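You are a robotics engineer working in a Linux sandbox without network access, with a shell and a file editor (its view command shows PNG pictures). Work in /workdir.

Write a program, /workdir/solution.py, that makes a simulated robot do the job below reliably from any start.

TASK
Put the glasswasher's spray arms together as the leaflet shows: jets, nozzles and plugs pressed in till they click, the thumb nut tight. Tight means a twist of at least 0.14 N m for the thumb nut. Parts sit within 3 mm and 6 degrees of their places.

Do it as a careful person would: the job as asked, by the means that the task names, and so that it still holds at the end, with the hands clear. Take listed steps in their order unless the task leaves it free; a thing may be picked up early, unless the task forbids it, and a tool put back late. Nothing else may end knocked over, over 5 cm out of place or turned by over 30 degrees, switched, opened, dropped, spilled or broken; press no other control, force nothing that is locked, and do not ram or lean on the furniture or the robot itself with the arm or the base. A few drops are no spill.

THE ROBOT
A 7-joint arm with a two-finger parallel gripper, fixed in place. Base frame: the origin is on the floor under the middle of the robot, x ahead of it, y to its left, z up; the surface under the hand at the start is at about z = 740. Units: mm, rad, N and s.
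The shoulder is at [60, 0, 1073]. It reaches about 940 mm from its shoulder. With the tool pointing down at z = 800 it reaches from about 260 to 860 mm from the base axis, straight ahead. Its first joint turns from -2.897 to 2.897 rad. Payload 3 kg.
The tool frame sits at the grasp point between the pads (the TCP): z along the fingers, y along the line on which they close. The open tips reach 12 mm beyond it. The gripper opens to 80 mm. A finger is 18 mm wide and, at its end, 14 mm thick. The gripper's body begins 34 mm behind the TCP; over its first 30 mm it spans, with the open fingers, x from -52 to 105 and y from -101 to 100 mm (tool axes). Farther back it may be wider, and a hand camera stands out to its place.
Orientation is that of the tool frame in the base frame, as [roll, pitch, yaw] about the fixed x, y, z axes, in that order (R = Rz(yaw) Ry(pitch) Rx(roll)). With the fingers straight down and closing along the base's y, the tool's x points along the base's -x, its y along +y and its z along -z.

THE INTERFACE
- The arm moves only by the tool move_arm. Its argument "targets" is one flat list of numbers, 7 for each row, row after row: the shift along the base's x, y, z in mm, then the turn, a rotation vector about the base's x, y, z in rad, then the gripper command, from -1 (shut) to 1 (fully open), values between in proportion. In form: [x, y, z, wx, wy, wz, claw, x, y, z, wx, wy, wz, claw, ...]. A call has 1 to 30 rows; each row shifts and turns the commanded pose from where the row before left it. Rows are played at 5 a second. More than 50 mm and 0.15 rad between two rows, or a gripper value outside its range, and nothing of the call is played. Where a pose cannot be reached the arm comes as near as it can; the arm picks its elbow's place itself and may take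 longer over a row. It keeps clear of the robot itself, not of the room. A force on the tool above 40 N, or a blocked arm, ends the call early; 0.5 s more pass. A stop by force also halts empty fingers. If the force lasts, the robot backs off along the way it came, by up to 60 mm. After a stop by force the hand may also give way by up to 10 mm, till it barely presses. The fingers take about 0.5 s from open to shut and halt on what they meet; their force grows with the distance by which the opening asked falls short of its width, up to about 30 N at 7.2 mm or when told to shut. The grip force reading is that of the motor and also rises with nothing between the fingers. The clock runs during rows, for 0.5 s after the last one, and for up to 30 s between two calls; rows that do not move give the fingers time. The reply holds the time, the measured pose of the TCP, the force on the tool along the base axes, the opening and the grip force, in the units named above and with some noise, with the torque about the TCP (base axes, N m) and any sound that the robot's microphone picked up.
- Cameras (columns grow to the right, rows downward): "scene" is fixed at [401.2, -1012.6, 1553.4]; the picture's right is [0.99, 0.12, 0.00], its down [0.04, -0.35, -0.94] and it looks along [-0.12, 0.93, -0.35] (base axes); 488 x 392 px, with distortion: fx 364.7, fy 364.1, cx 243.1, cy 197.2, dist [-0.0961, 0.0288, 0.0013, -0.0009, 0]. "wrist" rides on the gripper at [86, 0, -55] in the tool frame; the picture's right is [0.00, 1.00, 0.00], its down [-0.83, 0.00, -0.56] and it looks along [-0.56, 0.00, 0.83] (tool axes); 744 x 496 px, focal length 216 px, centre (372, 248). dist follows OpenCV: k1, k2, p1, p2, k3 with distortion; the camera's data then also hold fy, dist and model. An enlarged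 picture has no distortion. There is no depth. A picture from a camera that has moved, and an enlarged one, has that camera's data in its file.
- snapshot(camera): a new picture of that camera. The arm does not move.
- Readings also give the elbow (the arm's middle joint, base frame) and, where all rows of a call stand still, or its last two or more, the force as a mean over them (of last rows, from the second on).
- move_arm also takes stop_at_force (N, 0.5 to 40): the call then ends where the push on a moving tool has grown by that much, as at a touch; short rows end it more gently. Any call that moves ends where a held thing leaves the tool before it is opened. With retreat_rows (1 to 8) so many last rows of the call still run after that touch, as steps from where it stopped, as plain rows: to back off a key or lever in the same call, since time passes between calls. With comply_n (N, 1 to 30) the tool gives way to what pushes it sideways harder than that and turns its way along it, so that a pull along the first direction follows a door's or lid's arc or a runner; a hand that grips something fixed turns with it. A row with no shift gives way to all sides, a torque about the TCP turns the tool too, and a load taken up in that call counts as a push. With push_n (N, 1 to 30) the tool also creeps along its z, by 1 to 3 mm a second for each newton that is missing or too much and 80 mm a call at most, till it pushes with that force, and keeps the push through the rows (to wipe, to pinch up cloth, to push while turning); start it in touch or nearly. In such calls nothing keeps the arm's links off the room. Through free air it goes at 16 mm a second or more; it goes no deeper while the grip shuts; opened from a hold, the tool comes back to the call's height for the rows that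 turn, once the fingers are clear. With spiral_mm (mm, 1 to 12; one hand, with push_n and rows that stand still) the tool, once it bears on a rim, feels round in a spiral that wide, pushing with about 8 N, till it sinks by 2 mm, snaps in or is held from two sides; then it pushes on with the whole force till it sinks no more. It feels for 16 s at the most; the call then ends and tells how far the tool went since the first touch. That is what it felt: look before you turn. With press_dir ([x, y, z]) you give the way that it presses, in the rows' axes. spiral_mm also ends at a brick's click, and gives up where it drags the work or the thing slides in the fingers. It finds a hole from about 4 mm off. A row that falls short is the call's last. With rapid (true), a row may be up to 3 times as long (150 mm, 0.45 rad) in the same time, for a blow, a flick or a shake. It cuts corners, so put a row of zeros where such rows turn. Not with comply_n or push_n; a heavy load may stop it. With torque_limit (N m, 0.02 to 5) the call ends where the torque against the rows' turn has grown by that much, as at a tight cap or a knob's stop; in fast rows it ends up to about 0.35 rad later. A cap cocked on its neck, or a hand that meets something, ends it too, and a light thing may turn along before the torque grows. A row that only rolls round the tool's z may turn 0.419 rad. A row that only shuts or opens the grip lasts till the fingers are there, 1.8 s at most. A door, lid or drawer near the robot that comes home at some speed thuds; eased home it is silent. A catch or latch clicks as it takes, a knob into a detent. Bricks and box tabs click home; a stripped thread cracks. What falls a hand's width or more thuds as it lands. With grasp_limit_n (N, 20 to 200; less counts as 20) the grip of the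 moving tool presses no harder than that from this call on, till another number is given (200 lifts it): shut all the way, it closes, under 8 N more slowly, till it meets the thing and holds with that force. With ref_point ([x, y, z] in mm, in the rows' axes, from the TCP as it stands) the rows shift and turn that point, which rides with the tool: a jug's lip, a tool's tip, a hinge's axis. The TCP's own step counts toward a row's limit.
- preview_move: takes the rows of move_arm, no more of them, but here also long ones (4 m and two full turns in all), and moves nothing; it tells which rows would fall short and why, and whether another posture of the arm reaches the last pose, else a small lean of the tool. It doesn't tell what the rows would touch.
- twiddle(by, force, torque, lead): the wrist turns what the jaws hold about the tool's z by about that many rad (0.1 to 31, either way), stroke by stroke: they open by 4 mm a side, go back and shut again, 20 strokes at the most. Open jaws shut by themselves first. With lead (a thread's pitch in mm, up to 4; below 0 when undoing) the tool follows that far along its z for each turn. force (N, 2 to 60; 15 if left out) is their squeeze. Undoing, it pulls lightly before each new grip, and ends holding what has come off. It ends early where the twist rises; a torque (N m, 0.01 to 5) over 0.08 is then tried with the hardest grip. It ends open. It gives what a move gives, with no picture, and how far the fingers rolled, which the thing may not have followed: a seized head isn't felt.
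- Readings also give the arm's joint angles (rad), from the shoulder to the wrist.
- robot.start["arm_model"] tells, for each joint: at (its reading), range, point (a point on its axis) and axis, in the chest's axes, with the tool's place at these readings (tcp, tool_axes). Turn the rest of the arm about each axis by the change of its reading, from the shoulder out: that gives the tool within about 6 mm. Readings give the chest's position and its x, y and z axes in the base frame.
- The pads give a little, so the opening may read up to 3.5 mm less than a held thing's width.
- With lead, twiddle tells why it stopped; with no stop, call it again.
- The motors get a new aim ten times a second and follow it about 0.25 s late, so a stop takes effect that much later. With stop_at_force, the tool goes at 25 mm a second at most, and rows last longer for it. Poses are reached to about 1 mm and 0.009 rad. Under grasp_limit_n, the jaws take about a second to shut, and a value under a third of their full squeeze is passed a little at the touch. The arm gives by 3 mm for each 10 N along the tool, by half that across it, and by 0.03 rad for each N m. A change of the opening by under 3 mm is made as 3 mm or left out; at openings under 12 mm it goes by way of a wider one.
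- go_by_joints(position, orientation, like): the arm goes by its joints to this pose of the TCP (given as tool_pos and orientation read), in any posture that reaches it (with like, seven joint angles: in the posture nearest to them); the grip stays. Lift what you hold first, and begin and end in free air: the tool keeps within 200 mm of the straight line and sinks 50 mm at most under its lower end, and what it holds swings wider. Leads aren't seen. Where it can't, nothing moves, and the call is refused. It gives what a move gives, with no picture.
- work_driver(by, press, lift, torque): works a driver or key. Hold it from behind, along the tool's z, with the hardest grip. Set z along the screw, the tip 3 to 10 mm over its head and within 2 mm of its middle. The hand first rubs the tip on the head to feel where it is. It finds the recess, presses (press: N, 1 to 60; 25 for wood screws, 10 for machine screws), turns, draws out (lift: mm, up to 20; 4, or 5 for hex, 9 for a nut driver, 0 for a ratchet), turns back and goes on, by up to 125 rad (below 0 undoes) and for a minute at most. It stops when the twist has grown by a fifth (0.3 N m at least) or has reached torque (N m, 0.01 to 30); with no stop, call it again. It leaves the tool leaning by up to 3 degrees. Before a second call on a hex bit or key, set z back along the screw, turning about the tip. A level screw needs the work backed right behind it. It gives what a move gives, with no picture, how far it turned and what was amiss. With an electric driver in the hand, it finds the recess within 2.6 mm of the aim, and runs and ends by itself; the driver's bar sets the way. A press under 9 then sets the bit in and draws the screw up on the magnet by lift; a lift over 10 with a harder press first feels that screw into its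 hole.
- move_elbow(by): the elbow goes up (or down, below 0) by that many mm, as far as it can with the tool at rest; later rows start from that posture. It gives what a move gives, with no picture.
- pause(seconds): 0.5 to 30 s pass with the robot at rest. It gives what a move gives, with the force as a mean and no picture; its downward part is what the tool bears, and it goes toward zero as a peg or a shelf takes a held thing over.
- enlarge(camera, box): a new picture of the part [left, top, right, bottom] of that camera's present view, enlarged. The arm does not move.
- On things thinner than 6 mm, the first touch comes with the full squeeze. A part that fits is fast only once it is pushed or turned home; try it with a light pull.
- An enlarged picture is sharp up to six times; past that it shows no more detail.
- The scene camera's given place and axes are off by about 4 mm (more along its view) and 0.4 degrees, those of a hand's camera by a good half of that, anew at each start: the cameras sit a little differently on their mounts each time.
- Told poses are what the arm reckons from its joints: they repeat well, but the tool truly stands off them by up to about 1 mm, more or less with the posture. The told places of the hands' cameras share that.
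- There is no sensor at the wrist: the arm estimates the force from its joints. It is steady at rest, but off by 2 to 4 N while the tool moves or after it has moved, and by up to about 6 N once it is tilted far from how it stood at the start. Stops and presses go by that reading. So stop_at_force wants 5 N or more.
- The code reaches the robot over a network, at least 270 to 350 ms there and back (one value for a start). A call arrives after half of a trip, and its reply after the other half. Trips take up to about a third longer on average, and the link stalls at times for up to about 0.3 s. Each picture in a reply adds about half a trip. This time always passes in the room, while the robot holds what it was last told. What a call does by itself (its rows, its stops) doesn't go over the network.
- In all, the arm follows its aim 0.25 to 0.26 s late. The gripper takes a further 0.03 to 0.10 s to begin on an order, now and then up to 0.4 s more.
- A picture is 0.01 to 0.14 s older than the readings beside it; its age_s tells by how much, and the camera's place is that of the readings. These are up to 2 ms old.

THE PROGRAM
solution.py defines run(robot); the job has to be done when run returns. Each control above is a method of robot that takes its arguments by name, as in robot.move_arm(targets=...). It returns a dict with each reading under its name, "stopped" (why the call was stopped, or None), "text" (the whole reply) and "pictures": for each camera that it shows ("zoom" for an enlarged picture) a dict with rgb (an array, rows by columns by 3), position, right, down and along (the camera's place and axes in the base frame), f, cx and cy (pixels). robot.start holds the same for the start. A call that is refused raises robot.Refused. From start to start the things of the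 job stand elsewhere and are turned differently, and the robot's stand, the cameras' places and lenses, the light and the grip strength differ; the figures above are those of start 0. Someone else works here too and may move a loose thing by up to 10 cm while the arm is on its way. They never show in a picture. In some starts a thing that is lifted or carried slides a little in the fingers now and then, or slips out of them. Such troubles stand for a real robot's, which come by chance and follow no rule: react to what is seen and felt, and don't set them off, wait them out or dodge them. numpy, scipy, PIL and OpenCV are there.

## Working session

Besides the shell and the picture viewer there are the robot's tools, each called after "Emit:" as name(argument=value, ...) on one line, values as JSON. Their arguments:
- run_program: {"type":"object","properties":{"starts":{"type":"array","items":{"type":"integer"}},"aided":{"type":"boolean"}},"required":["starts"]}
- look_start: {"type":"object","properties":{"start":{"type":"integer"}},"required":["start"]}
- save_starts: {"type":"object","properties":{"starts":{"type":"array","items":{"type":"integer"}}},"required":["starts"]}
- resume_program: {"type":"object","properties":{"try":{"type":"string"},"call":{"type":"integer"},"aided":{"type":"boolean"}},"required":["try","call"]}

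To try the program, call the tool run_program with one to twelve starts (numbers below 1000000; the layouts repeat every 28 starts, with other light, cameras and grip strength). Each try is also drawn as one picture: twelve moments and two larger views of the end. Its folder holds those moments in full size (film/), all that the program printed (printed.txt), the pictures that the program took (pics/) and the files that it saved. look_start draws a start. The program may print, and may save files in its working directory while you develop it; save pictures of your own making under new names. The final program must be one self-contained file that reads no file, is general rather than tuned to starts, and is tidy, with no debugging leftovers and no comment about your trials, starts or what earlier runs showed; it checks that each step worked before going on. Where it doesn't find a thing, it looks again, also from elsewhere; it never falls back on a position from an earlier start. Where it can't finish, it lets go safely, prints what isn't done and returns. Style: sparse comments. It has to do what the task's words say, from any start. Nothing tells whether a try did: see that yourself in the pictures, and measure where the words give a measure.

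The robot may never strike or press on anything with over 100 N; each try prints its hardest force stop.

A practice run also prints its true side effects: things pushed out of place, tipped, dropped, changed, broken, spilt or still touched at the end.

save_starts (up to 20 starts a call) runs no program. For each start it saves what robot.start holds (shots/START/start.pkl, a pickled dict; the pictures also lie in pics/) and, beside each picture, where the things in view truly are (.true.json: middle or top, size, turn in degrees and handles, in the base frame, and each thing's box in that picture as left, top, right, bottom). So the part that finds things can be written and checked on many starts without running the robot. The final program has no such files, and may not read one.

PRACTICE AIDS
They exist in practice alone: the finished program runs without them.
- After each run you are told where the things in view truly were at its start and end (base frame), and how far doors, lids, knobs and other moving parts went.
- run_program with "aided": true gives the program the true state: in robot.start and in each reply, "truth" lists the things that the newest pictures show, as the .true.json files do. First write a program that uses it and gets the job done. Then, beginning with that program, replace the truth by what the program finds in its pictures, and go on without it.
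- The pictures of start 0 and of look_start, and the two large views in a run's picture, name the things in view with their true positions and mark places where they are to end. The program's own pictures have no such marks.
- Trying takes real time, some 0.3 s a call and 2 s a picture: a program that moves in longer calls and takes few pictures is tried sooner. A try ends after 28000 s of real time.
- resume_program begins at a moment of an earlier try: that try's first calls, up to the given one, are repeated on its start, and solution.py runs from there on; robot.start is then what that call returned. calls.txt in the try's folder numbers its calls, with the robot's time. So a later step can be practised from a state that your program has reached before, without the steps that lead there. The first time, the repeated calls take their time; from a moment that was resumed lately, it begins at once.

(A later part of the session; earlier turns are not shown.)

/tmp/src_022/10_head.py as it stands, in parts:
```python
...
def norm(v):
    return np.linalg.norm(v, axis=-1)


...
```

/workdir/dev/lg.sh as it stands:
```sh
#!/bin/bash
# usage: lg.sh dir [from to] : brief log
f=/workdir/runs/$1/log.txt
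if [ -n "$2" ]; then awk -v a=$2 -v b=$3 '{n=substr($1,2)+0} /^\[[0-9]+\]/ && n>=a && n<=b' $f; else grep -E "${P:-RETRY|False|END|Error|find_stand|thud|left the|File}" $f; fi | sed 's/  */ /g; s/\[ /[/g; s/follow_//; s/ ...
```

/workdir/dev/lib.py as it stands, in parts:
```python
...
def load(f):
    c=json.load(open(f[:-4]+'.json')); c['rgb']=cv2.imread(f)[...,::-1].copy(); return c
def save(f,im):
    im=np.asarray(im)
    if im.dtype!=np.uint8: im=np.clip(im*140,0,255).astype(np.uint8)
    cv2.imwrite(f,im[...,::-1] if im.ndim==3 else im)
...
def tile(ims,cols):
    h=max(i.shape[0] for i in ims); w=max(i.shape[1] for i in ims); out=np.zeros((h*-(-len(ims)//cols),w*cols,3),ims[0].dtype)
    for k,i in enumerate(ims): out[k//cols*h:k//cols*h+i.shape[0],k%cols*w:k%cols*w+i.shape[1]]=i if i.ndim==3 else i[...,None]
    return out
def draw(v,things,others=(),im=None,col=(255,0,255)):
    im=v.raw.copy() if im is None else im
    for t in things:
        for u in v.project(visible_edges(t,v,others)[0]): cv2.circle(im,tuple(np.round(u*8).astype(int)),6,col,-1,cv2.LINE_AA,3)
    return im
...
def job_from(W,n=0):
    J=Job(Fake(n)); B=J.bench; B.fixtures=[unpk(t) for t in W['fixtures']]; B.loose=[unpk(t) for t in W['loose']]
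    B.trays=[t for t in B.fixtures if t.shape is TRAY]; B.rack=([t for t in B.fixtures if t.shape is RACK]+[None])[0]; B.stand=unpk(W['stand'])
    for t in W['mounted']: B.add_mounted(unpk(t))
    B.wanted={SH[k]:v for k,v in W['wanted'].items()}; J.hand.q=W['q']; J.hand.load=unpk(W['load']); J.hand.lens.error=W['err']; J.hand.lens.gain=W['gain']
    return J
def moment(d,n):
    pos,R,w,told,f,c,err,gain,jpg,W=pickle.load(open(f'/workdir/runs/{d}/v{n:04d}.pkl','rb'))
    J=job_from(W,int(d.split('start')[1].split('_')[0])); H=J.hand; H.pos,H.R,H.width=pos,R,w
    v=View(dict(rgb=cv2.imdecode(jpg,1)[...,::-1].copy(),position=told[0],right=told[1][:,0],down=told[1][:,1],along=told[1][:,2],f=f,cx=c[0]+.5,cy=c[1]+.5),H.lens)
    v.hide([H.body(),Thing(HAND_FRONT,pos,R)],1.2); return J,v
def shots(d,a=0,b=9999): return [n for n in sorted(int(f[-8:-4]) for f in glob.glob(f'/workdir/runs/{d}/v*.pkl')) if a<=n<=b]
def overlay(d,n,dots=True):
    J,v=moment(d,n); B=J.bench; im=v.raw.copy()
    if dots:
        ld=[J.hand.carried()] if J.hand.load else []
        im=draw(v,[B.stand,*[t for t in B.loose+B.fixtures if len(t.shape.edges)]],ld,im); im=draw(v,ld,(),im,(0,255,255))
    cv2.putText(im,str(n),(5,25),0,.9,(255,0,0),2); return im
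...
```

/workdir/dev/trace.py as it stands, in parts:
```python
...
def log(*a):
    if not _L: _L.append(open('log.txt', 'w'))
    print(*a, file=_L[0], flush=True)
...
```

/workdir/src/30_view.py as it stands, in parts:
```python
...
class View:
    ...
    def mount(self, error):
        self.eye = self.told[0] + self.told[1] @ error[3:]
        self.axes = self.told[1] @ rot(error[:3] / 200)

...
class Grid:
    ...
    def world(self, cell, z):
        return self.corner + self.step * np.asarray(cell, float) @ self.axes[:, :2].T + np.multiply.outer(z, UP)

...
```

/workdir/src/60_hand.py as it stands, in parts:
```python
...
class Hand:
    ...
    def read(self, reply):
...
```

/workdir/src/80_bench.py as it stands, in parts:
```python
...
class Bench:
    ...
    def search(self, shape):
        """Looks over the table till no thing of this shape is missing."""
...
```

View /workdir/pics/m.png

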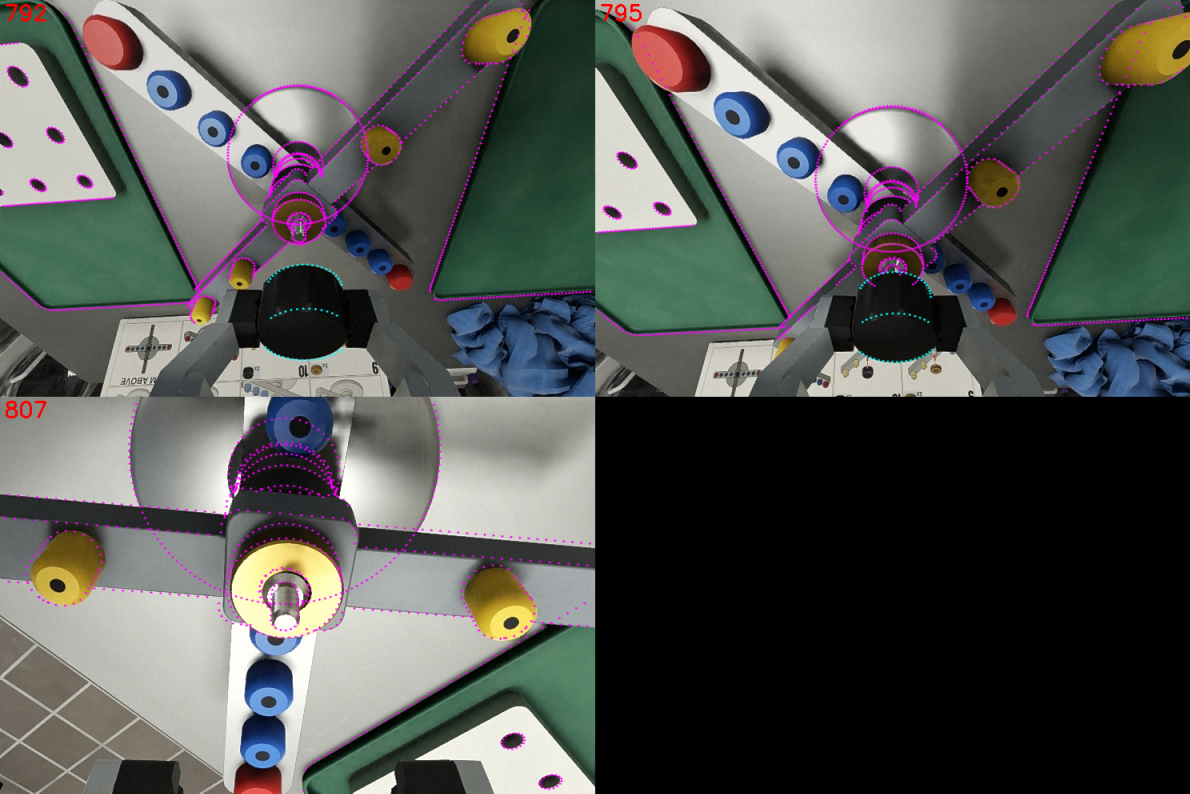

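```bash
cd /workdir; cat > dev/st2.py <<'E'
import re,sys,glob,numpy as np
np.set_printoptions(precision=2,suppress=True,linewidth=200)
ray=np.array([-86,0,55.]);ray/=np.linalg.norm(ray); acr=np.array([ray[2],0,-ray[0]])
def vec(s): return np.array([float(x) for x in s.split()])
for d in sorted(glob.glob(f'/workdir/runs/{sys.argv[1]}_start*')):
    cur=None; out={}; cal=None
    for l in open(d+'/log.txt'):
        m=re.search(r'cal \[([^\]]*)\] rack s([\d.]+)',l)
        if m: cal=(vec(m[1]),m[2])
        m=re.search(r'next_plan: ===== clock [\d.]+ ([a-z ]+) \[.*held \[([^\]]*)\]',l)
        if m: cur=m[1]; held=vec(m[2])
        m=re.search(r'look_past_load: d\[([^\]]*)\]',l)
        if m: out.setdefault(cur,[]).append(vec(m[1]))
    print(d[-2:],cal[0],cal[1],' '.join(f'{k.split()[-1]} {np.median(v,0)@ray:+.1f}/{np.median(v,0)[1]:+.1f}/{np.median(v,0)@acr:+.1f}' for k,v in out.items()))
E
python3 dev/st2.py 024
```

```text
40 [-1.    1.92 -0.96  0.04 -0.16  3.88] 0.68 bush -1.2/-1.5/+0.4 arm -1.0/+0.2/+0.6 jet +0.0/-0.2/+0.0 plug +0.6/-0.4/-3.3 spacer -2.3/-0.2/+0.4 arm +0.7/-0.1/+0.2 nozzle +0.1/-0.4/-0.5
41 [ 0.04  0.19  0.42 -1.49  0.57  4.39] 0.89 bush +1.1/+0.7/+0.4 arm -0.1/+0.4/+0.8 jet +0.0/+0.3/-0.0 plug +0.6/-0.2/+0.5 spacer -0.9/-0.1/-1.0 arm +0.6/+0.7/-0.5 nozzle +0.3/-0.3/-0.1 washer +1.6/+0.5/-0.3 nut +1.3/+0.6/-0.2
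42 [-0.05 -0.48  0.1  -1.24 -4.57  2.28] 0.89 bush +0.2/+0.8/-1.2 arm +3.2/-0.2/+4.0 jet +0.2/-0.0/-0.1
43 [ 0.25  0.82 -1.23  0.61 -1.69 -2.42] 0.89 bush -0.1/+1.4/+1.6 arm +0.1/+1.2/+1.2 jet +0.1/+0.5/-0.9 plug +0.0/+1.4/-1.0 spacer -0.9/+1.6/-0.4 arm +1.1/+1.3/-1.0 nozzle +2.2/+0.2/-1.4 washer +0.6/+1.6/+1.4 nut +2.3/+1.1/+0.5
44 [ 0.89  0.84 -0.27  0.17  0.01  0.82] 0.91 bush +1.7/+0.3/-1.5 arm +0.5/+0.2/+0.3 jet +0.0/-0.2/-0.0 plug -0.0/-0.1/-0.6 spacer -1.0/+0.6/+0.3 arm +0.5/-0.5/+0.1 nozzle +0.1/-0.3/+0.2 washer +2.8/-0.4/-0.2 nut +2.8/+0.0/-0.7
45 [ 0.31  0.02  0.38  1.4  -0.97 -0.5 ] 0.86 bush +2.4/-0.7/+0.1 arm +1.3/-0.1/-0.1 jet -0.0/-0.4/+0.0 plug -0.4/-0.3/+0.0 spacer -1.4/-0.9/-1.3 arm -0.2/-0.9/+0.4 nozzle +0.2/-0.2/+0.1 washer +1.3/-0.7/+0.1 nut +2.7/-0.8/+0.5
46 [ 0.82 -0.11 -0.76  0.97 -0.34 -1.42] 0.87 bush +0.7/+0.2/-0.3 arm +0.2/+0.4/+0.2 jet +0.1/+0.3/+0.2 plug +0.2/+0.3/-1.0 spacer -1.0/-0.0/+0.3 arm +2.1/-0.9/-0.5 nozzle +0.2/+0.1/-0.4 washer +2.9/-0.3/-1.0 nut +2.7/-0.0/-0.0
47 [-0.43  0.57  1.61 -1.22  1.07  0.95] 0.87 bush +1.9/+0.6/-0.2 arm +1.9/+0.5/+0.9 jet +0.4/+0.4/+0.0 plug -0.0/+0.8/-1.2 spacer -2.0/+0.5/+0.3 arm +1.7/-0.6/-0.4 nozzle +0.3/-0.3/-0.1 washer +1.2/+0.4/-0.3 nut +0.6/+0.4/-0.4
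48 [ 0.15  0.43  0.41 -1.81  0.13 -3.19] 0.77 bush -0.5/-0.6/-0.8 arm -0.4/-0.6/-0.5 jet -0.1/-0.5/-0.0 plug -0.1/-0.3/-0.6 spacer -1.4/-0.6/-1.0 arm +0.4/-0.4/+0.6 nozzle +0.1/-0.5/-0.2 washer +1.4/-0.6/-1.3 nut -1.1/-0.5/+0.0
49 [-0.7   0.87  0.85 -0.67 -1.83 -4.03] 0.76 bush -0.1/+0.3/+1.7 arm +1.8/+0.3/+1.7 jet +0.2/+0.4/-0.1 plug +0.4/-0.1/-0.1 spacer -1.8/+0.7/+0.0 arm +2.0/+0.7/+0.1 nozzle +0.3/+0.3/-0.4 washer +0.8/-0.1/+0.2 nut +1.0/+0.0/-0.4
50 [-0.74  0.02 -0.16 -1.74  1.47  1.31] 0.86 bush +0.5/-0.3/-1.0 arm +0.6/-0.5/+0.7 jet -0.0/+0.1/+0.4 plug +0.1/-0.5/-0.4 spacer -1.4/-0.6/-1.2 arm +4.2/+0.2/+4.4 nozzle +0.1/-0.4/-0.2 washer +2.5/+0.2/-0.4 nut +1.7/-0.7/+0.3
51 [ 0.01  0.5   0.29 -0.71  0.4   1.02] 0.90 bush +1.1/-1.5/+0.7 arm +1.1/+0.3/+0.9 jet +0.2/-0.4/-0.0 plug +0.2/-0.4/-0.6 spacer -0.8/+0.6/+1.0 arm +0.6/-1.1/+0.6 nozzle +0.1/-0.8/-0.0 washer +1.7/-0.5/-0.2 nut +3.6/-0.9/+1.3
```

```bash
cd /workdir; dev/lg.sh 024_start40 205 260; for s in 42 46 47 48 49 51; do grep "seated: False" runs/024_start$s/log.txt | sed "s/^/$s /; s/  */ /g"; done
```

```text
[205] take: w19.6 
[211] trace: REFUSED go_by_joints 
[213] load: d[-0.15 -0.91 2.6 ] r3.2 s0.97 
[213] stand: True d[-0.62 1.63 1.11] r[0.07 -0.01 0.22] s0.75 
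[216] load: d[-0.24 -0.88 2.56] r2.7 s0.96 
[216] stand: True d[-0.18 -0.33 0.91] r[0.08 0.12 0.22] s0.78 
[218] lower_in: True (0, 0) height 4.3 F[-0.8 -0.1 4.9] 
[223] stand: True d[-0.13 -1.6 -0.85] r[-0.11 -0.17 0.59] s0.72 
[223] seated: False jet [517.4 508.2 811.3] t0 s0.52 d[0.06 0.37 2.44] 
[226] stand: True d[0.09 0.36 -0.24] r[0.01 0.21 -0.02] s0.86 
[226] seated: False jet [518.4 507.7 811.8] t1 s0.20 d[0.7 -0.5 3.36] 
[228] stand: True d[0.82 1.88 0.18] r[0.14 0.01 -0.12] s0.91 
[228] seated: False jet [519.9 511. 808.7] t1 s0.36 d[1.32 1.2 0.12] 
[230] stand: True d[-2.24 -0.87 -0.63] r[-0.26 -0.13 0.26] s0.86 
[230] seated: False jet [516.7 509.9 810.6] t0 s0.11 d[0.49 0.5 2.52] 
[230] RETRY in press_home: the jet is not in its hole | [505.7 518. 974.5] w0.0 None
[238] scan: [517.64 508.91 809.55] 170 new: [jet [521.1 508.8 811.5] t19 s0.89] gone: [] 
[238] next_plan: clock 496.7 jet [822. 221.9 752.1] t0 s0.85 cost 0.44 w21 tilts 12/12 held [-1. 0. 14.] lift 3.0 seat [-40. 0.] at [437. 523. 808.] 
[241] loose: True d[-0.36 -0.3 -0.04] a0.0 s0.96 
[243] loose: True d[-0.06 0.2 -0.07] a0.0 s0.92 
[247] take: w20.0 
[251] load: d[-0.36 -0.57 -0.84] r1.3 s0.99 
[251] stand: True d[2.31 0.91 0.93] r[0.13 0.09 -0.22] s0.86 
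[254] load: d[-0.44 -0.11 -0.85] r0.3 s0.98 
[254] stand: True d[0.03 -0.13 0.1 ] r[-0. 0.03 -0.03] s0.79 
[256] read: [439.1 525.8 828.5] F[-0.8 0.5 0.8] w19.6 TOUCH
[257] lower_in: True (0, 0) height 3.3 F[-1.5 1.7 -0.1] 
42 [262] seated: False wash jet [463.9 661.1 807.8] t0 s0.48 d[-0.13 -0.3 -0.03] 
42 [302] seated: False wash jet [476.2 690.4 814.5] t0 s-0.00 d[-1.23 0.65 7.3 ] 
42 [305] seated: False wash jet [477.7 690.8 806.3] t1 s-0.03 d[-0.69 0.24 -0.89] 
42 [307] seated: False wash jet [476.7 688.7 813. ] t2 s-0.03 d[-1.37 -1.97 5.41] 
46 [288] seated: False wash jet [402.1 458.6 807.5] t0 s0.35 d[ 0.24 -0.05 1.08] 
47 [197] seated: False wash jet [ 1.2 659.7 808.6] t0 s0.43 d[0.02 0.12 1.33] 
47 [660] seated: False rinse nozzle [-27.5 533.1 846.8] t2 s-0.01 d[1.45 0.39 2.05] 
47 [663] seated: False rinse nozzle [-28.4 533.7 846.6] t1 s-0.00 d[0.77 0.54 2.41] 
47 [665] seated: False rinse nozzle [-29.5 534.2 841. ] t0 s0.00 d[-0.23 1.05 -2.66] 
47 [667] seated: False rinse nozzle [-28.1 534.2 843.1] t2 s0.00 d[ 0.18 0.91 -0.16] 
48 [148] seated: False wash jet [ 58.6 688.1 810. ] t0 s0.37 d[ 0.15 -0.15 1.52] 
48 [183] seated: False wash jet [ -2.9 636.6 807. ] t0 s0.37 d[ 0.06 -0.21 -0.71] 
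49 [189] seated: False wash jet [ 21.8 585.1 808.2] t1 s0.56 d[-0.16 0.03 1.14] 
51 [215] seated: False wash jet [393.3 541.1 808.1] t1 s0.31 d[ 0.09 -0.22 1. ] 
51 [352] seated: False arm spacer [432.6 533.5 804.4] t0 s0.90 d[ 0.12 -0.01 -3.28] 
```

```bash
cd /workdir; python3 -c "
exec(open('dev/lib.py').read())
ims=[overlay('024_start40',n,False) for n in (216,223,226,228,230)]+[overlay('024_start%d'%s,n,False) for s,n in ((42,262),(46,288),(47,197),(48,148))]
save('pics/m.png',cv2.resize(tile(ims,3),None,fx=.62,fy=.62,interpolation=cv2.INTER_AREA))"
```

```text
(no output)
```

View /workdir/pics/m.png

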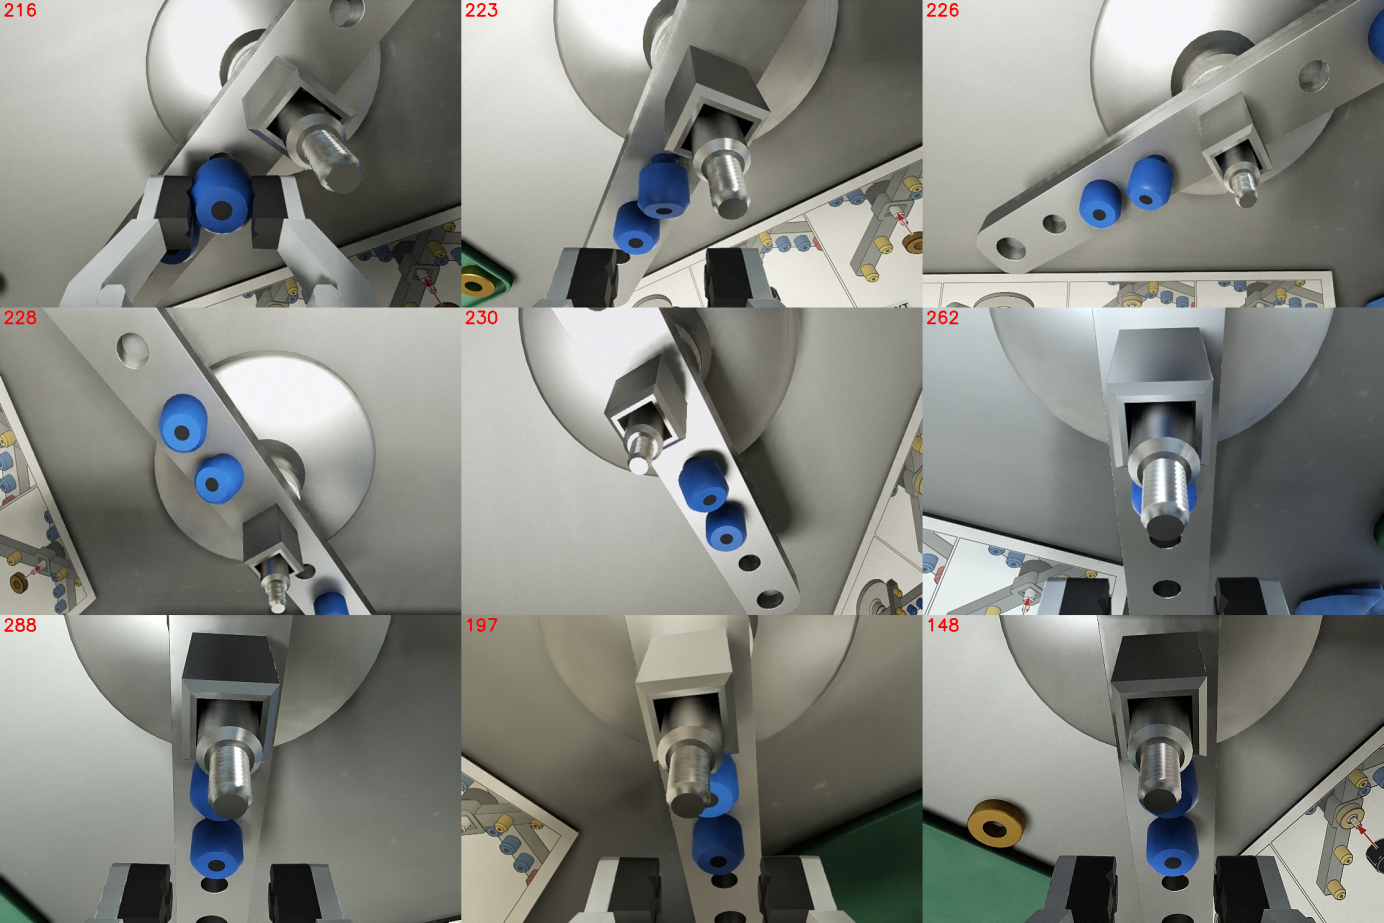

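```bash
cd /workdir; P="RETRY|False|END|Error|find_stand|thud|left the|next_plan|scan|lower_in" W=170 dev/lg.sh 024_start40 | grep -v "lower_in: True" | head -110
```

```text
[18] next_plan: clock 27.1 bearing bush [673.2 280.6 742.8] t0 s0.80 cost 2.77 w40 tilts 39/39 held [-7. 0. 17.] lift 0.7 seat [0. 0.] at [477. 520. 773.] (9s)
[30] read: [527.3 476.4 894.5] F[-1.9 0. 0.1] w0.0 stopped in row 6: the held thing left the tool; the commanded pose is [heard: thud] 
[30] RETRY in bring: stopped on the way | [527.3 476.4 894.5] w0.0 stopped in row 6: the held thing left the tool; the commanded pose is now the measured one
[38] scan: [554.6 449.2 880.7] 170 new: [bearing bush [577.6 341.3 738.5] t0 s0.63] gone: [] 
[38] next_plan: clock 107.2 bearing bush [577.6 341.3 738.5] t0 s0.63 cost 2.11 w40 tilts 45/45 held [-10. 0. 15.] lift 0.7 seat [0. 0.] at [477. 520. 773.] (7s)
[57] lower_in: False (0, 0) height 83.5 F[-1.1 1.8 1.3] 
[64] lower_in: False (2.5, 0) height 83.2 F[-2.6 1.1 1.4] 
[71] lower_in: False (-2.5, 0) height 82.1 F[-3.3 0.2 0.5] 
[78] lower_in: False (0, 2.2) height 81.2 F[-3.3 0.1 1.9] 
[89] next_plan: clock 199.7 arm [277.6 624.8 745.1] t0 s0.58 cost 0.37 w22 tilts 0/0 held [0. 0. 57.] lift 3.5 seat [0. 0.] at [479. 516. 789.] 
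[94] loose: False d[0. 0. 0.] a0.0 s0.58 
[103] scan: [277.63 624.81 745.06] 260 new: [arm [280.6 624.8 741.8] t0 s0.75] gone: [arm [277.6 624.8 745.1] t0 s0.58] 
[103] RETRY in take: the part is not where it was | [313.9 681.1 1042.5] w28.1 None
[103] next_plan: clock 226.9 arm [280.6 624.8 741.8] t0 s0.75 cost 0.37 w22 tilts 0/0 held [0. 0. 57.] lift 3.5 seat [0. 0.] at [479. 516. 789.] 
[123] lower_in: False (0, 0) height 21.6 F[-5.1 -6.4 -0.4] 
[134] next_plan: clock 288.1 jet [644.2 28.6 754.8] t38 s0.91 cost 0.93 w21 tilts 26/-12 held [-2. 0. 14.] lift 3.0 seat [-73. 0.] at [408. 530. 807.] (6s)
[166] next_plan: clock 345.9 jet [564.3 249.2 755.5] t41 s0.97 cost 0.49 w21 tilts 41/0 held [-3. 0. 14.] lift 1.0 seat [73. 0.] at [551. 504. 809.] 
[196] next_plan: clock 394.0 jet [867.6 270.3 759.3] t0 s0.96 cost 0.83 w21 tilts 24/24 held [-3. 0. 14.] lift 3.0 seat [40. 0.] at [518. 507. 808.] 
[223] seated: False jet [517.4 508.2 811.3] t0 s0.52 d[0.06 0.37 2.44] 
[226] seated: False jet [518.4 507.7 811.8] t1 s0.20 d[0.7 -0.5 3.36] 
[228] seated: False jet [519.9 511. 808.7] t1 s0.36 d[1.32 1.2 0.12] 
[230] seated: False jet [516.7 509.9 810.6] t0 s0.11 d[0.49 0.5 2.52] 
[230] RETRY in press_home: the jet is not in its hole | [505.7 518. 974.5] w0.0 None
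[238] scan: [517.64 508.91 809.55] 170 new: [jet [521.1 508.8 811.5] t19 s0.89] gone: [] 
[238] next_plan: clock 496.7 jet [822. 221.9 752.1] t0 s0.85 cost 0.44 w21 tilts 12/12 held [-1. 0. 14.] lift 3.0 seat [-40. 0.] at [437. 523. 808.] 
[270] next_plan: clock 555.5 jet [814. 132.1 748.1] t0 s0.87 cost 0.53 w21 tilts 0/0 held [0. 0. 13.] lift 3.0 seat [106. 0.] at [585. 501. 809.] 
[303] next_plan: clock 610.7 jet [521.1 508.8 811.5] t19 s0.89 cost 0.79 w21 tilts -18/0 held [6. 0. 16.] lift 1.0 seat [40. 0.] at [518. 508. 808.] 
[321] lower_in: False (0, 0) height 9.9 F[0.7 -0.3 1.7] 
[327] lower_in: False (2.5, 0) height 10.5 F[-1.4 -0.8 1.4] 
[333] lower_in: False (-2.5, 0) height 7.6 F[1. 0.7 2.6] 
[339] lower_in: False (0, 2.2) height 9.7 F[0.1 1.5 2.1] 
[345] lower_in: False (0, -2.2) height 9.5 F[-1.6 -0.3 0.5] 
[351] lower_in: False (5, 0) height 11.1 F[-1.9 -0.8 0.9] 
[357] lower_in: False (-5, 0) height 6.4 F[-2.5 1. 2.9] 
[359] RETRY in bring: the jet does not go into its place | [527.9 506.3 878.3] w19.6 None
[367] lower_in: False (0, 0) height 9.1 F[0.8 2.7 3.4] 
[373] lower_in: False (2.5, 0) height 10.5 F[-1.4 0.7 0.5] 
[379] lower_in: False (-2.5, 0) height 7.2 F[-1.9 0.8 1.1] 
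[385] lower_in: False (0, 2.2) height 9.2 F[-1.2 0.7 3.4] 
[391] lower_in: False (0, -2.2) height 9.0 F[-1.2 2. 2.7] 
[397] lower_in: False (5, 0) height 10.3 F[-3.7 -0.1 1.8] 
[403] lower_in: False (-5, 0) height 6.5 F[-2.2 2.1 0.7] 
[405] RETRY in bring: the jet does not go into its place | [528.5 506. 879.3] w19.2 None
[430] scan: [518.44 511.61 811.84] 70 new: [] gone: [] (5s)
[430] next_plan: clock 821.3 jet [582. 137.8 757. ] t0 s0.94 cost 0.51 w21 tilts 12/12 held [-4. 0. 16.] lift 1.0 seat [40. 0.] at [518. 508. 809.] 
[451] lower_in: False (0, 0) height 14.2 F[-0.6 0.1 1.8] 
[457] lower_in: False (2.5, 0) height 14.2 F[-1.2 1.4 3.4] 
[463] lower_in: False (-2.5, 0) height 5.8 F[-1.1 0.1 2.2] 
[469] lower_in: False (0, 2.2) height 6.1 F[0.1 0.3 2.4] 
[495] scan: [517.09 508.8 809.89] 170 new: [jet [472.6 373.8 749.6] t90 s0.90] gone: [] 
[495] next_plan: clock 935.7 jet [472.6 373.8 749.6] t90 s0.90 cost 0.37 w21 tilts -23/-23 held [6. 0. 6.] lift 0.8 seat None at [504. 338. 750.] (6s)
[520] scan: [503.74 338.35 749.69] 70 new: [jet [504.1 336.1 748.8] t91 s0.86] gone: [] 
[520] next_plan: clock 990.3 jet [504.1 336.1 748.8] t91 s0.86 cost 1.53 w21 tilts -23/68 held [-9. 0. 12.] lift 3.0 seat [-106. 0.] at [374. 539. 809.] 
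[556] next_plan: clock 1056.9 plug [708.4 322. 752.1] t0 s0.94 cost 0.09 w24 tilts 0/0 held [0. 0. 14.] lift 1.0 seat [139. 0.] at [615. 483. 809.] 
[591] next_plan: clock 1110.4 plug [711.7 73.7 752.3] t0 s0.91 cost 0.20 w24 tilts 0/0 held [3. 0. 14.] lift 1.0 seat [-139. 0.] at [343. 547. 808.] 
[620] RETRY in bring: the plug does not go into its place | [344.3 549.6 875. ] w22.6 None
[643] next_plan: clock 1184.7 arm spacer [725.3 215.6 742.1] t0 s0.88 cost 0.90 w44 tilts 45/45 held [-10. 0. 17.] lift 0.7 seat [0. 0.] at [479. 516. 809.] (8s)
[667] next_plan: clock 1234.2 rinse arm [208.6 697.3 745. ] t0 s0.75 cost 0.21 w40 tilts 0/0 held [0. 0. 16.] lift 5.0 seat [0. 0.] at [478. 517. 829.] 
[673] loose: False d[0. 0. 0.] a0.0 s0.75 
[682] scan: [208.64 697.27 744.97] 260 new: [rinse arm [212. 697.3 742.2] t0 s0.87] gone: [rinse arm [208.6 697.3 745. ] t0 s0.75] (5s)
[682] RETRY in take: the part is not where it was | [225.1 731.8 1097.3] w45.5 None
[682] next_plan: clock 1263.0 rinse arm [212. 697.3 742.2] t0 s0.87 cost 0.51 w40 tilts 0/0 held [0. 0. 16.] lift 11.0 seat [0. 0.] at [478. 517. 829.] 
[703] next_plan: clock 1302.5 nozzle [613.3 58.1 752.5] t88 s0.91 cost 1.61 w28 tilts 17/17 held [-5. -5. 10.] lift 0.8 seat None at [443. 258. 748.] (9s)
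[728] scan: [442.87 258.46 747.8 ] 70 new: [nozzle [443.2 261.9 747.7] t90 s0.84] gone: [] 
[728] next_plan: clock 1363.6 nozzle [540.3 81.2 748. ] t87 s0.93 cost 2.86 w17 tilts -3/84 held [-10. 0. 12.] lift 3.0 seat [-0. -65.] at [465. 452. 846.] 
[771] next_plan: clock 1432.5 nozzle [443.2 261.9 747.7] t90 s0.84 cost 1.50 w17 tilts -14/76 held [-10. 0. 11.] lift 3.0 seat [0. 65.] at [493. 579. 846.] 
[791] lower_in: False (0, 0) height 1.5 F[-2.2 2.1 7.4] 
[813] next_plan: clock 1505.8 nozzle [685.3 99.5 757. ] t0 s0.94 cost 0.05 w17 tilts 0/0 held [0. 0. 16.] lift 1.0 seat [-0. -125.] at [452. 393. 845.] 
[855] next_plan: clock 1572.2 nozzle [649.4 135. 756.9] t0 s0.96 cost 0.05 w17 tilts 0/0 held [0. 0. 16.] lift 1.0 seat [0. 125.] at [507. 637. 846.] 
[866] stand: False d[0. 0. 0.] r[0. 0. 0.] s0.57 
[869] find_stand: x [481.7 519.1 741.4] t0 s0.61 
[869] RETRY in bring: the hub was moved | [343.5 553. 1113.6] w15.9 None
[871] stand: False d[0. 0. 0.] r[0. 0. 0.] s0.61 
[874] find_stand: x [481.3 518.9 741.7] t0 s0.63 
[874] RETRY in bring: the hub was moved | [346.4 556.4 1113.2] w15.9 None
[890] scan: [649.83 132.42 757.12] 70 new: [nozzle [649.5 133.2 757.1] t0 s0.78] gone: [] 
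[890] next_plan: clock 1641.4 nozzle [649.5 133.2 757.1] t0 s0.78 cost 0.10 w17 tilts 0/0 held [0. 0. 16.] lift 1.0 seat [0. 125.] at [519. 638. 847.] 
[901] stand: False d[0. 0. 0.] r[0. 0. 0.] s0.63 
[904] find_stand: x [481.4 518.8 741.9] t0 s0.60 
[904] RETRY in bring: the hub was moved | [346.3 556.4 1113.6] w15.5 None
[906] stand: False d[0. 0. 0.] r[0. 0. 0.] s0.60 
[909] find_stand: x [481.8 519.3 741.5] t0 s0.62 
[909] RETRY in bring: the hub was moved | [346.3 556.8 1113. ] w15.5 None
[925] scan: [650.62 132.29 757.2 ] 70 new: [nozzle [650.5 132.8 757.1] t0 s0.78] gone: [] 
[925] next_plan: clock 1708.7 nozzle [650.5 132.8 757.1] t0 s0.78 cost 0.12 w17 tilts 0/0 held [0. 0. 16.] lift 1.0 seat [0. 125.] at [520. 638. 846.] 
[973] scan: [717.36 384.08 743.07] 70 new: [] gone: [thrust washer [717.4 384.1 743.1] t0 s0.80] 
[973] RETRY in next_plan: there is no way to take the thrust washer | [711.8 382.5 890. ] w0.0 None
[981] scan: [511.13 638.51 845.14] 170 new: [] gone: [] 
[989] scan: [626.61 143.41 739.09] 200 new: [] gone: [] 
[997] scan: [754.39 270.18 739.09] 200 new: [thrust washer [717.2 382.5 742.5] t0 s0.70] gone: [] 
[1005] scan: [717.2 382.46 742.48] 70 new: [thrust washer [720.1 382.6 742.2] t0 s0.50] gone: [thrust washer [717.2 382.5 742.5] t0 s0.70] 
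[1005] RETRY in next_plan: there is no way to take the thrust washer | [711.3 380.6 889.7] w0.0 None
[1013] scan: [720.08 382.59 742.21] 70 new: [thrust washer [719.8 382.8 742.4] t0 s0.48] gone: [thrust washer [720.1 382.6 742.2] t0 s0.50] 
[1013] RETRY in next_plan: there is no way to take the thrust washer | [714.4 380.8 890.4] w0.0 None
[1021] scan: [719.77 382.76 742.43] 70 new: [thrust washer [719.8 381.8 743. ] t0 s0.51] gone: [thrust washer [719.8 382.8 742.4] t0 s0.48] 
[1021] RETRY in next_plan: there is no way to take the thrust washer | [713.6 381.2 889.5] w0.0 None
[1029] scan: [719.76 381.84 743.02] 70 new: [thrust washer [719.7 382.5 742.4] t0 s0.48] gone: [thrust washer [719.8 381.8 743. ] t0 s0.51] 
[1029] RETRY in next_plan: there is no way to take the thrust washer | [714.2 379.7 890.1] w0.0 None
[1037] scan: [719.68 382.45 742.39] 70 new: [thrust washer [719.7 382.9 742.3] t0 s0.47] gone: [thrust washer [719.7 382.5 742.4] t0 s0.48] 
[1037] RETRY in next_plan: there is no way to take the thrust washer | [713.7 380.8 889.4] w0.0 None
[1045] scan: [719.68 382.91 742.25] 70 new: [thrust washer [718.5 381.2 742.7] t0 s0.46] gone: [thrust washer [719.7 382.9 742.3] t0 s0.47] 
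[1045] RETRY in next_plan: there is no way to take the thrust washer | [714.2 381.3 890.3] w0.0 None
[1053] scan: [718.49 381.18 742.73] 70 new: [thrust washer [720.2 382.6 742.6] t0 s0.50] gone: [thrust washer [718.5 381.2 742.7] t0 s0.46] 
[1053] RETRY in next_plan: there is no way to take the thrust washer | [711.9 380. 889.6] w0.0 None
[1061] scan: [720.17 382.56 742.55] 70 new: [thrust washer [719.9 382.7 742.2] t0 s0.50] gone: [thrust washer [720.2 382.6 742.6] t0 s0.50] 
[1061] RETRY in next_plan: there is no way to take the thrust washer | [714.2 380.7 889.6] w0.0 None
[1069] scan: [719.93 382.69 742.18] 70 new: [thrust washer [719.9 382.6 742.3] t0 s0.50] gone: [thrust washer [719.9 382.7 742.2] t0 s0.50] 
[1069] RETRY in next_plan: there is no way to take the thrust washer | [713.8 380.5 889.9] w0.0 None
[1077] scan: [719.89 382.64 742.34] 70 new: [thrust washer [720. 382.7 742.3] t0 s0.48] gone: [thrust washer [719.9 382.6 742.3] t0 s0.50] 
[1077] RETRY in next_plan: there is no way to take the thrust washer | [713.8 380.5 889.6] w0.0 None
```

```bash
cd /workdir; cat dev/s1.py; python3 -c "
exec(open('dev/lib.py').read())
print(shots('024_start40',0,18))
W=pickle.load(open('runs/024_start40/world.pkl','rb')); J=job_from(W,40); B=J.bench
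ims=[]
for n in shots('024_start40',0,18):
    _,v=moment('024_start40',n); v.mount(W['err']); im=draw(v,[B.rack,*B.trays,B.stand]); cv2.putText(im,str(n),(5,25),0,.9,(255,0,0),2); ims.append(im)
save('pics/m.png',cv2.resize(tile(ims[-6:],2),None,fx=.95,fy=.95,interpolation=cv2.INTER_AREA))"
```

```text
import sys; sys.path.insert(0,'/workdir/dev')
from lib import *
def setup(d):
    W=pickle.load(open(f'/workdir/runs/{d}/world.pkl','rb')); n=int(d.split('start')[1]); J=job_from(W,n); B=J.bench
    ns=[k for k in shots(d)]; vs=[]
    for k in ns:
        Jk,v=moment(d,k)
        if Jk.bench.rack is None and Jk.bench.stand is not None:
            v.lens=J.hand.lens; v.mount(J.hand.lens.error); v.n=k; vs.append(v)
    return J,vs,n
def ds(t): return f"{t.shape.name.split()[1]} {t.pos.round(0)} t{np.degrees(np.arccos(np.clip(t.axis[2], -1, 1))):.0f} s{t.support:.2f}"
def check(B,n):
    T=[t for t in truth(n)]; out=[]
    for t in T:
        sh=SH.get(t['name'])
        if sh is None or sh in ARMS or sh is HUB: continue
        c=np.array(t['centre']); m=[(norm(p.world((sh.low+sh.high)/2*UP)-c),p) for p in B.loose if p.shape is sh]
        dist,p=min(m,key=lambda x:x[0]) if m else (999,None)
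        if dist>4.5: out.append(f"MISS {t['name']} {c} near {ds(p) if dist<30 else None}")
    return out
if __name__=='__main__':
  for d in sys.argv[1:]:
    J,vs,n=setup(d); B=J.bench; t0=time.time(); B.loose=[t for t in B.loose if t.shape in ARMS]
    B.gather(vs,box(B.trays[0].pos,(290,320),B.trays[0].yaw),[s for s in KIT if s not in ARMS])
    print(d,len(vs),f'{time.time()-t0:.0f}s','missing',[(s.name,B.missing(s)) for s in KIT if B.missing(s)],check(B,n),'weak',[ds(t) for t in B.loose if t.shape not in ARMS and t.support<(.88 if t.shape.profile else .6)],flush=True)
[2, 4, 5, 6, 8, 10, 12, 14, 16, 18]
```

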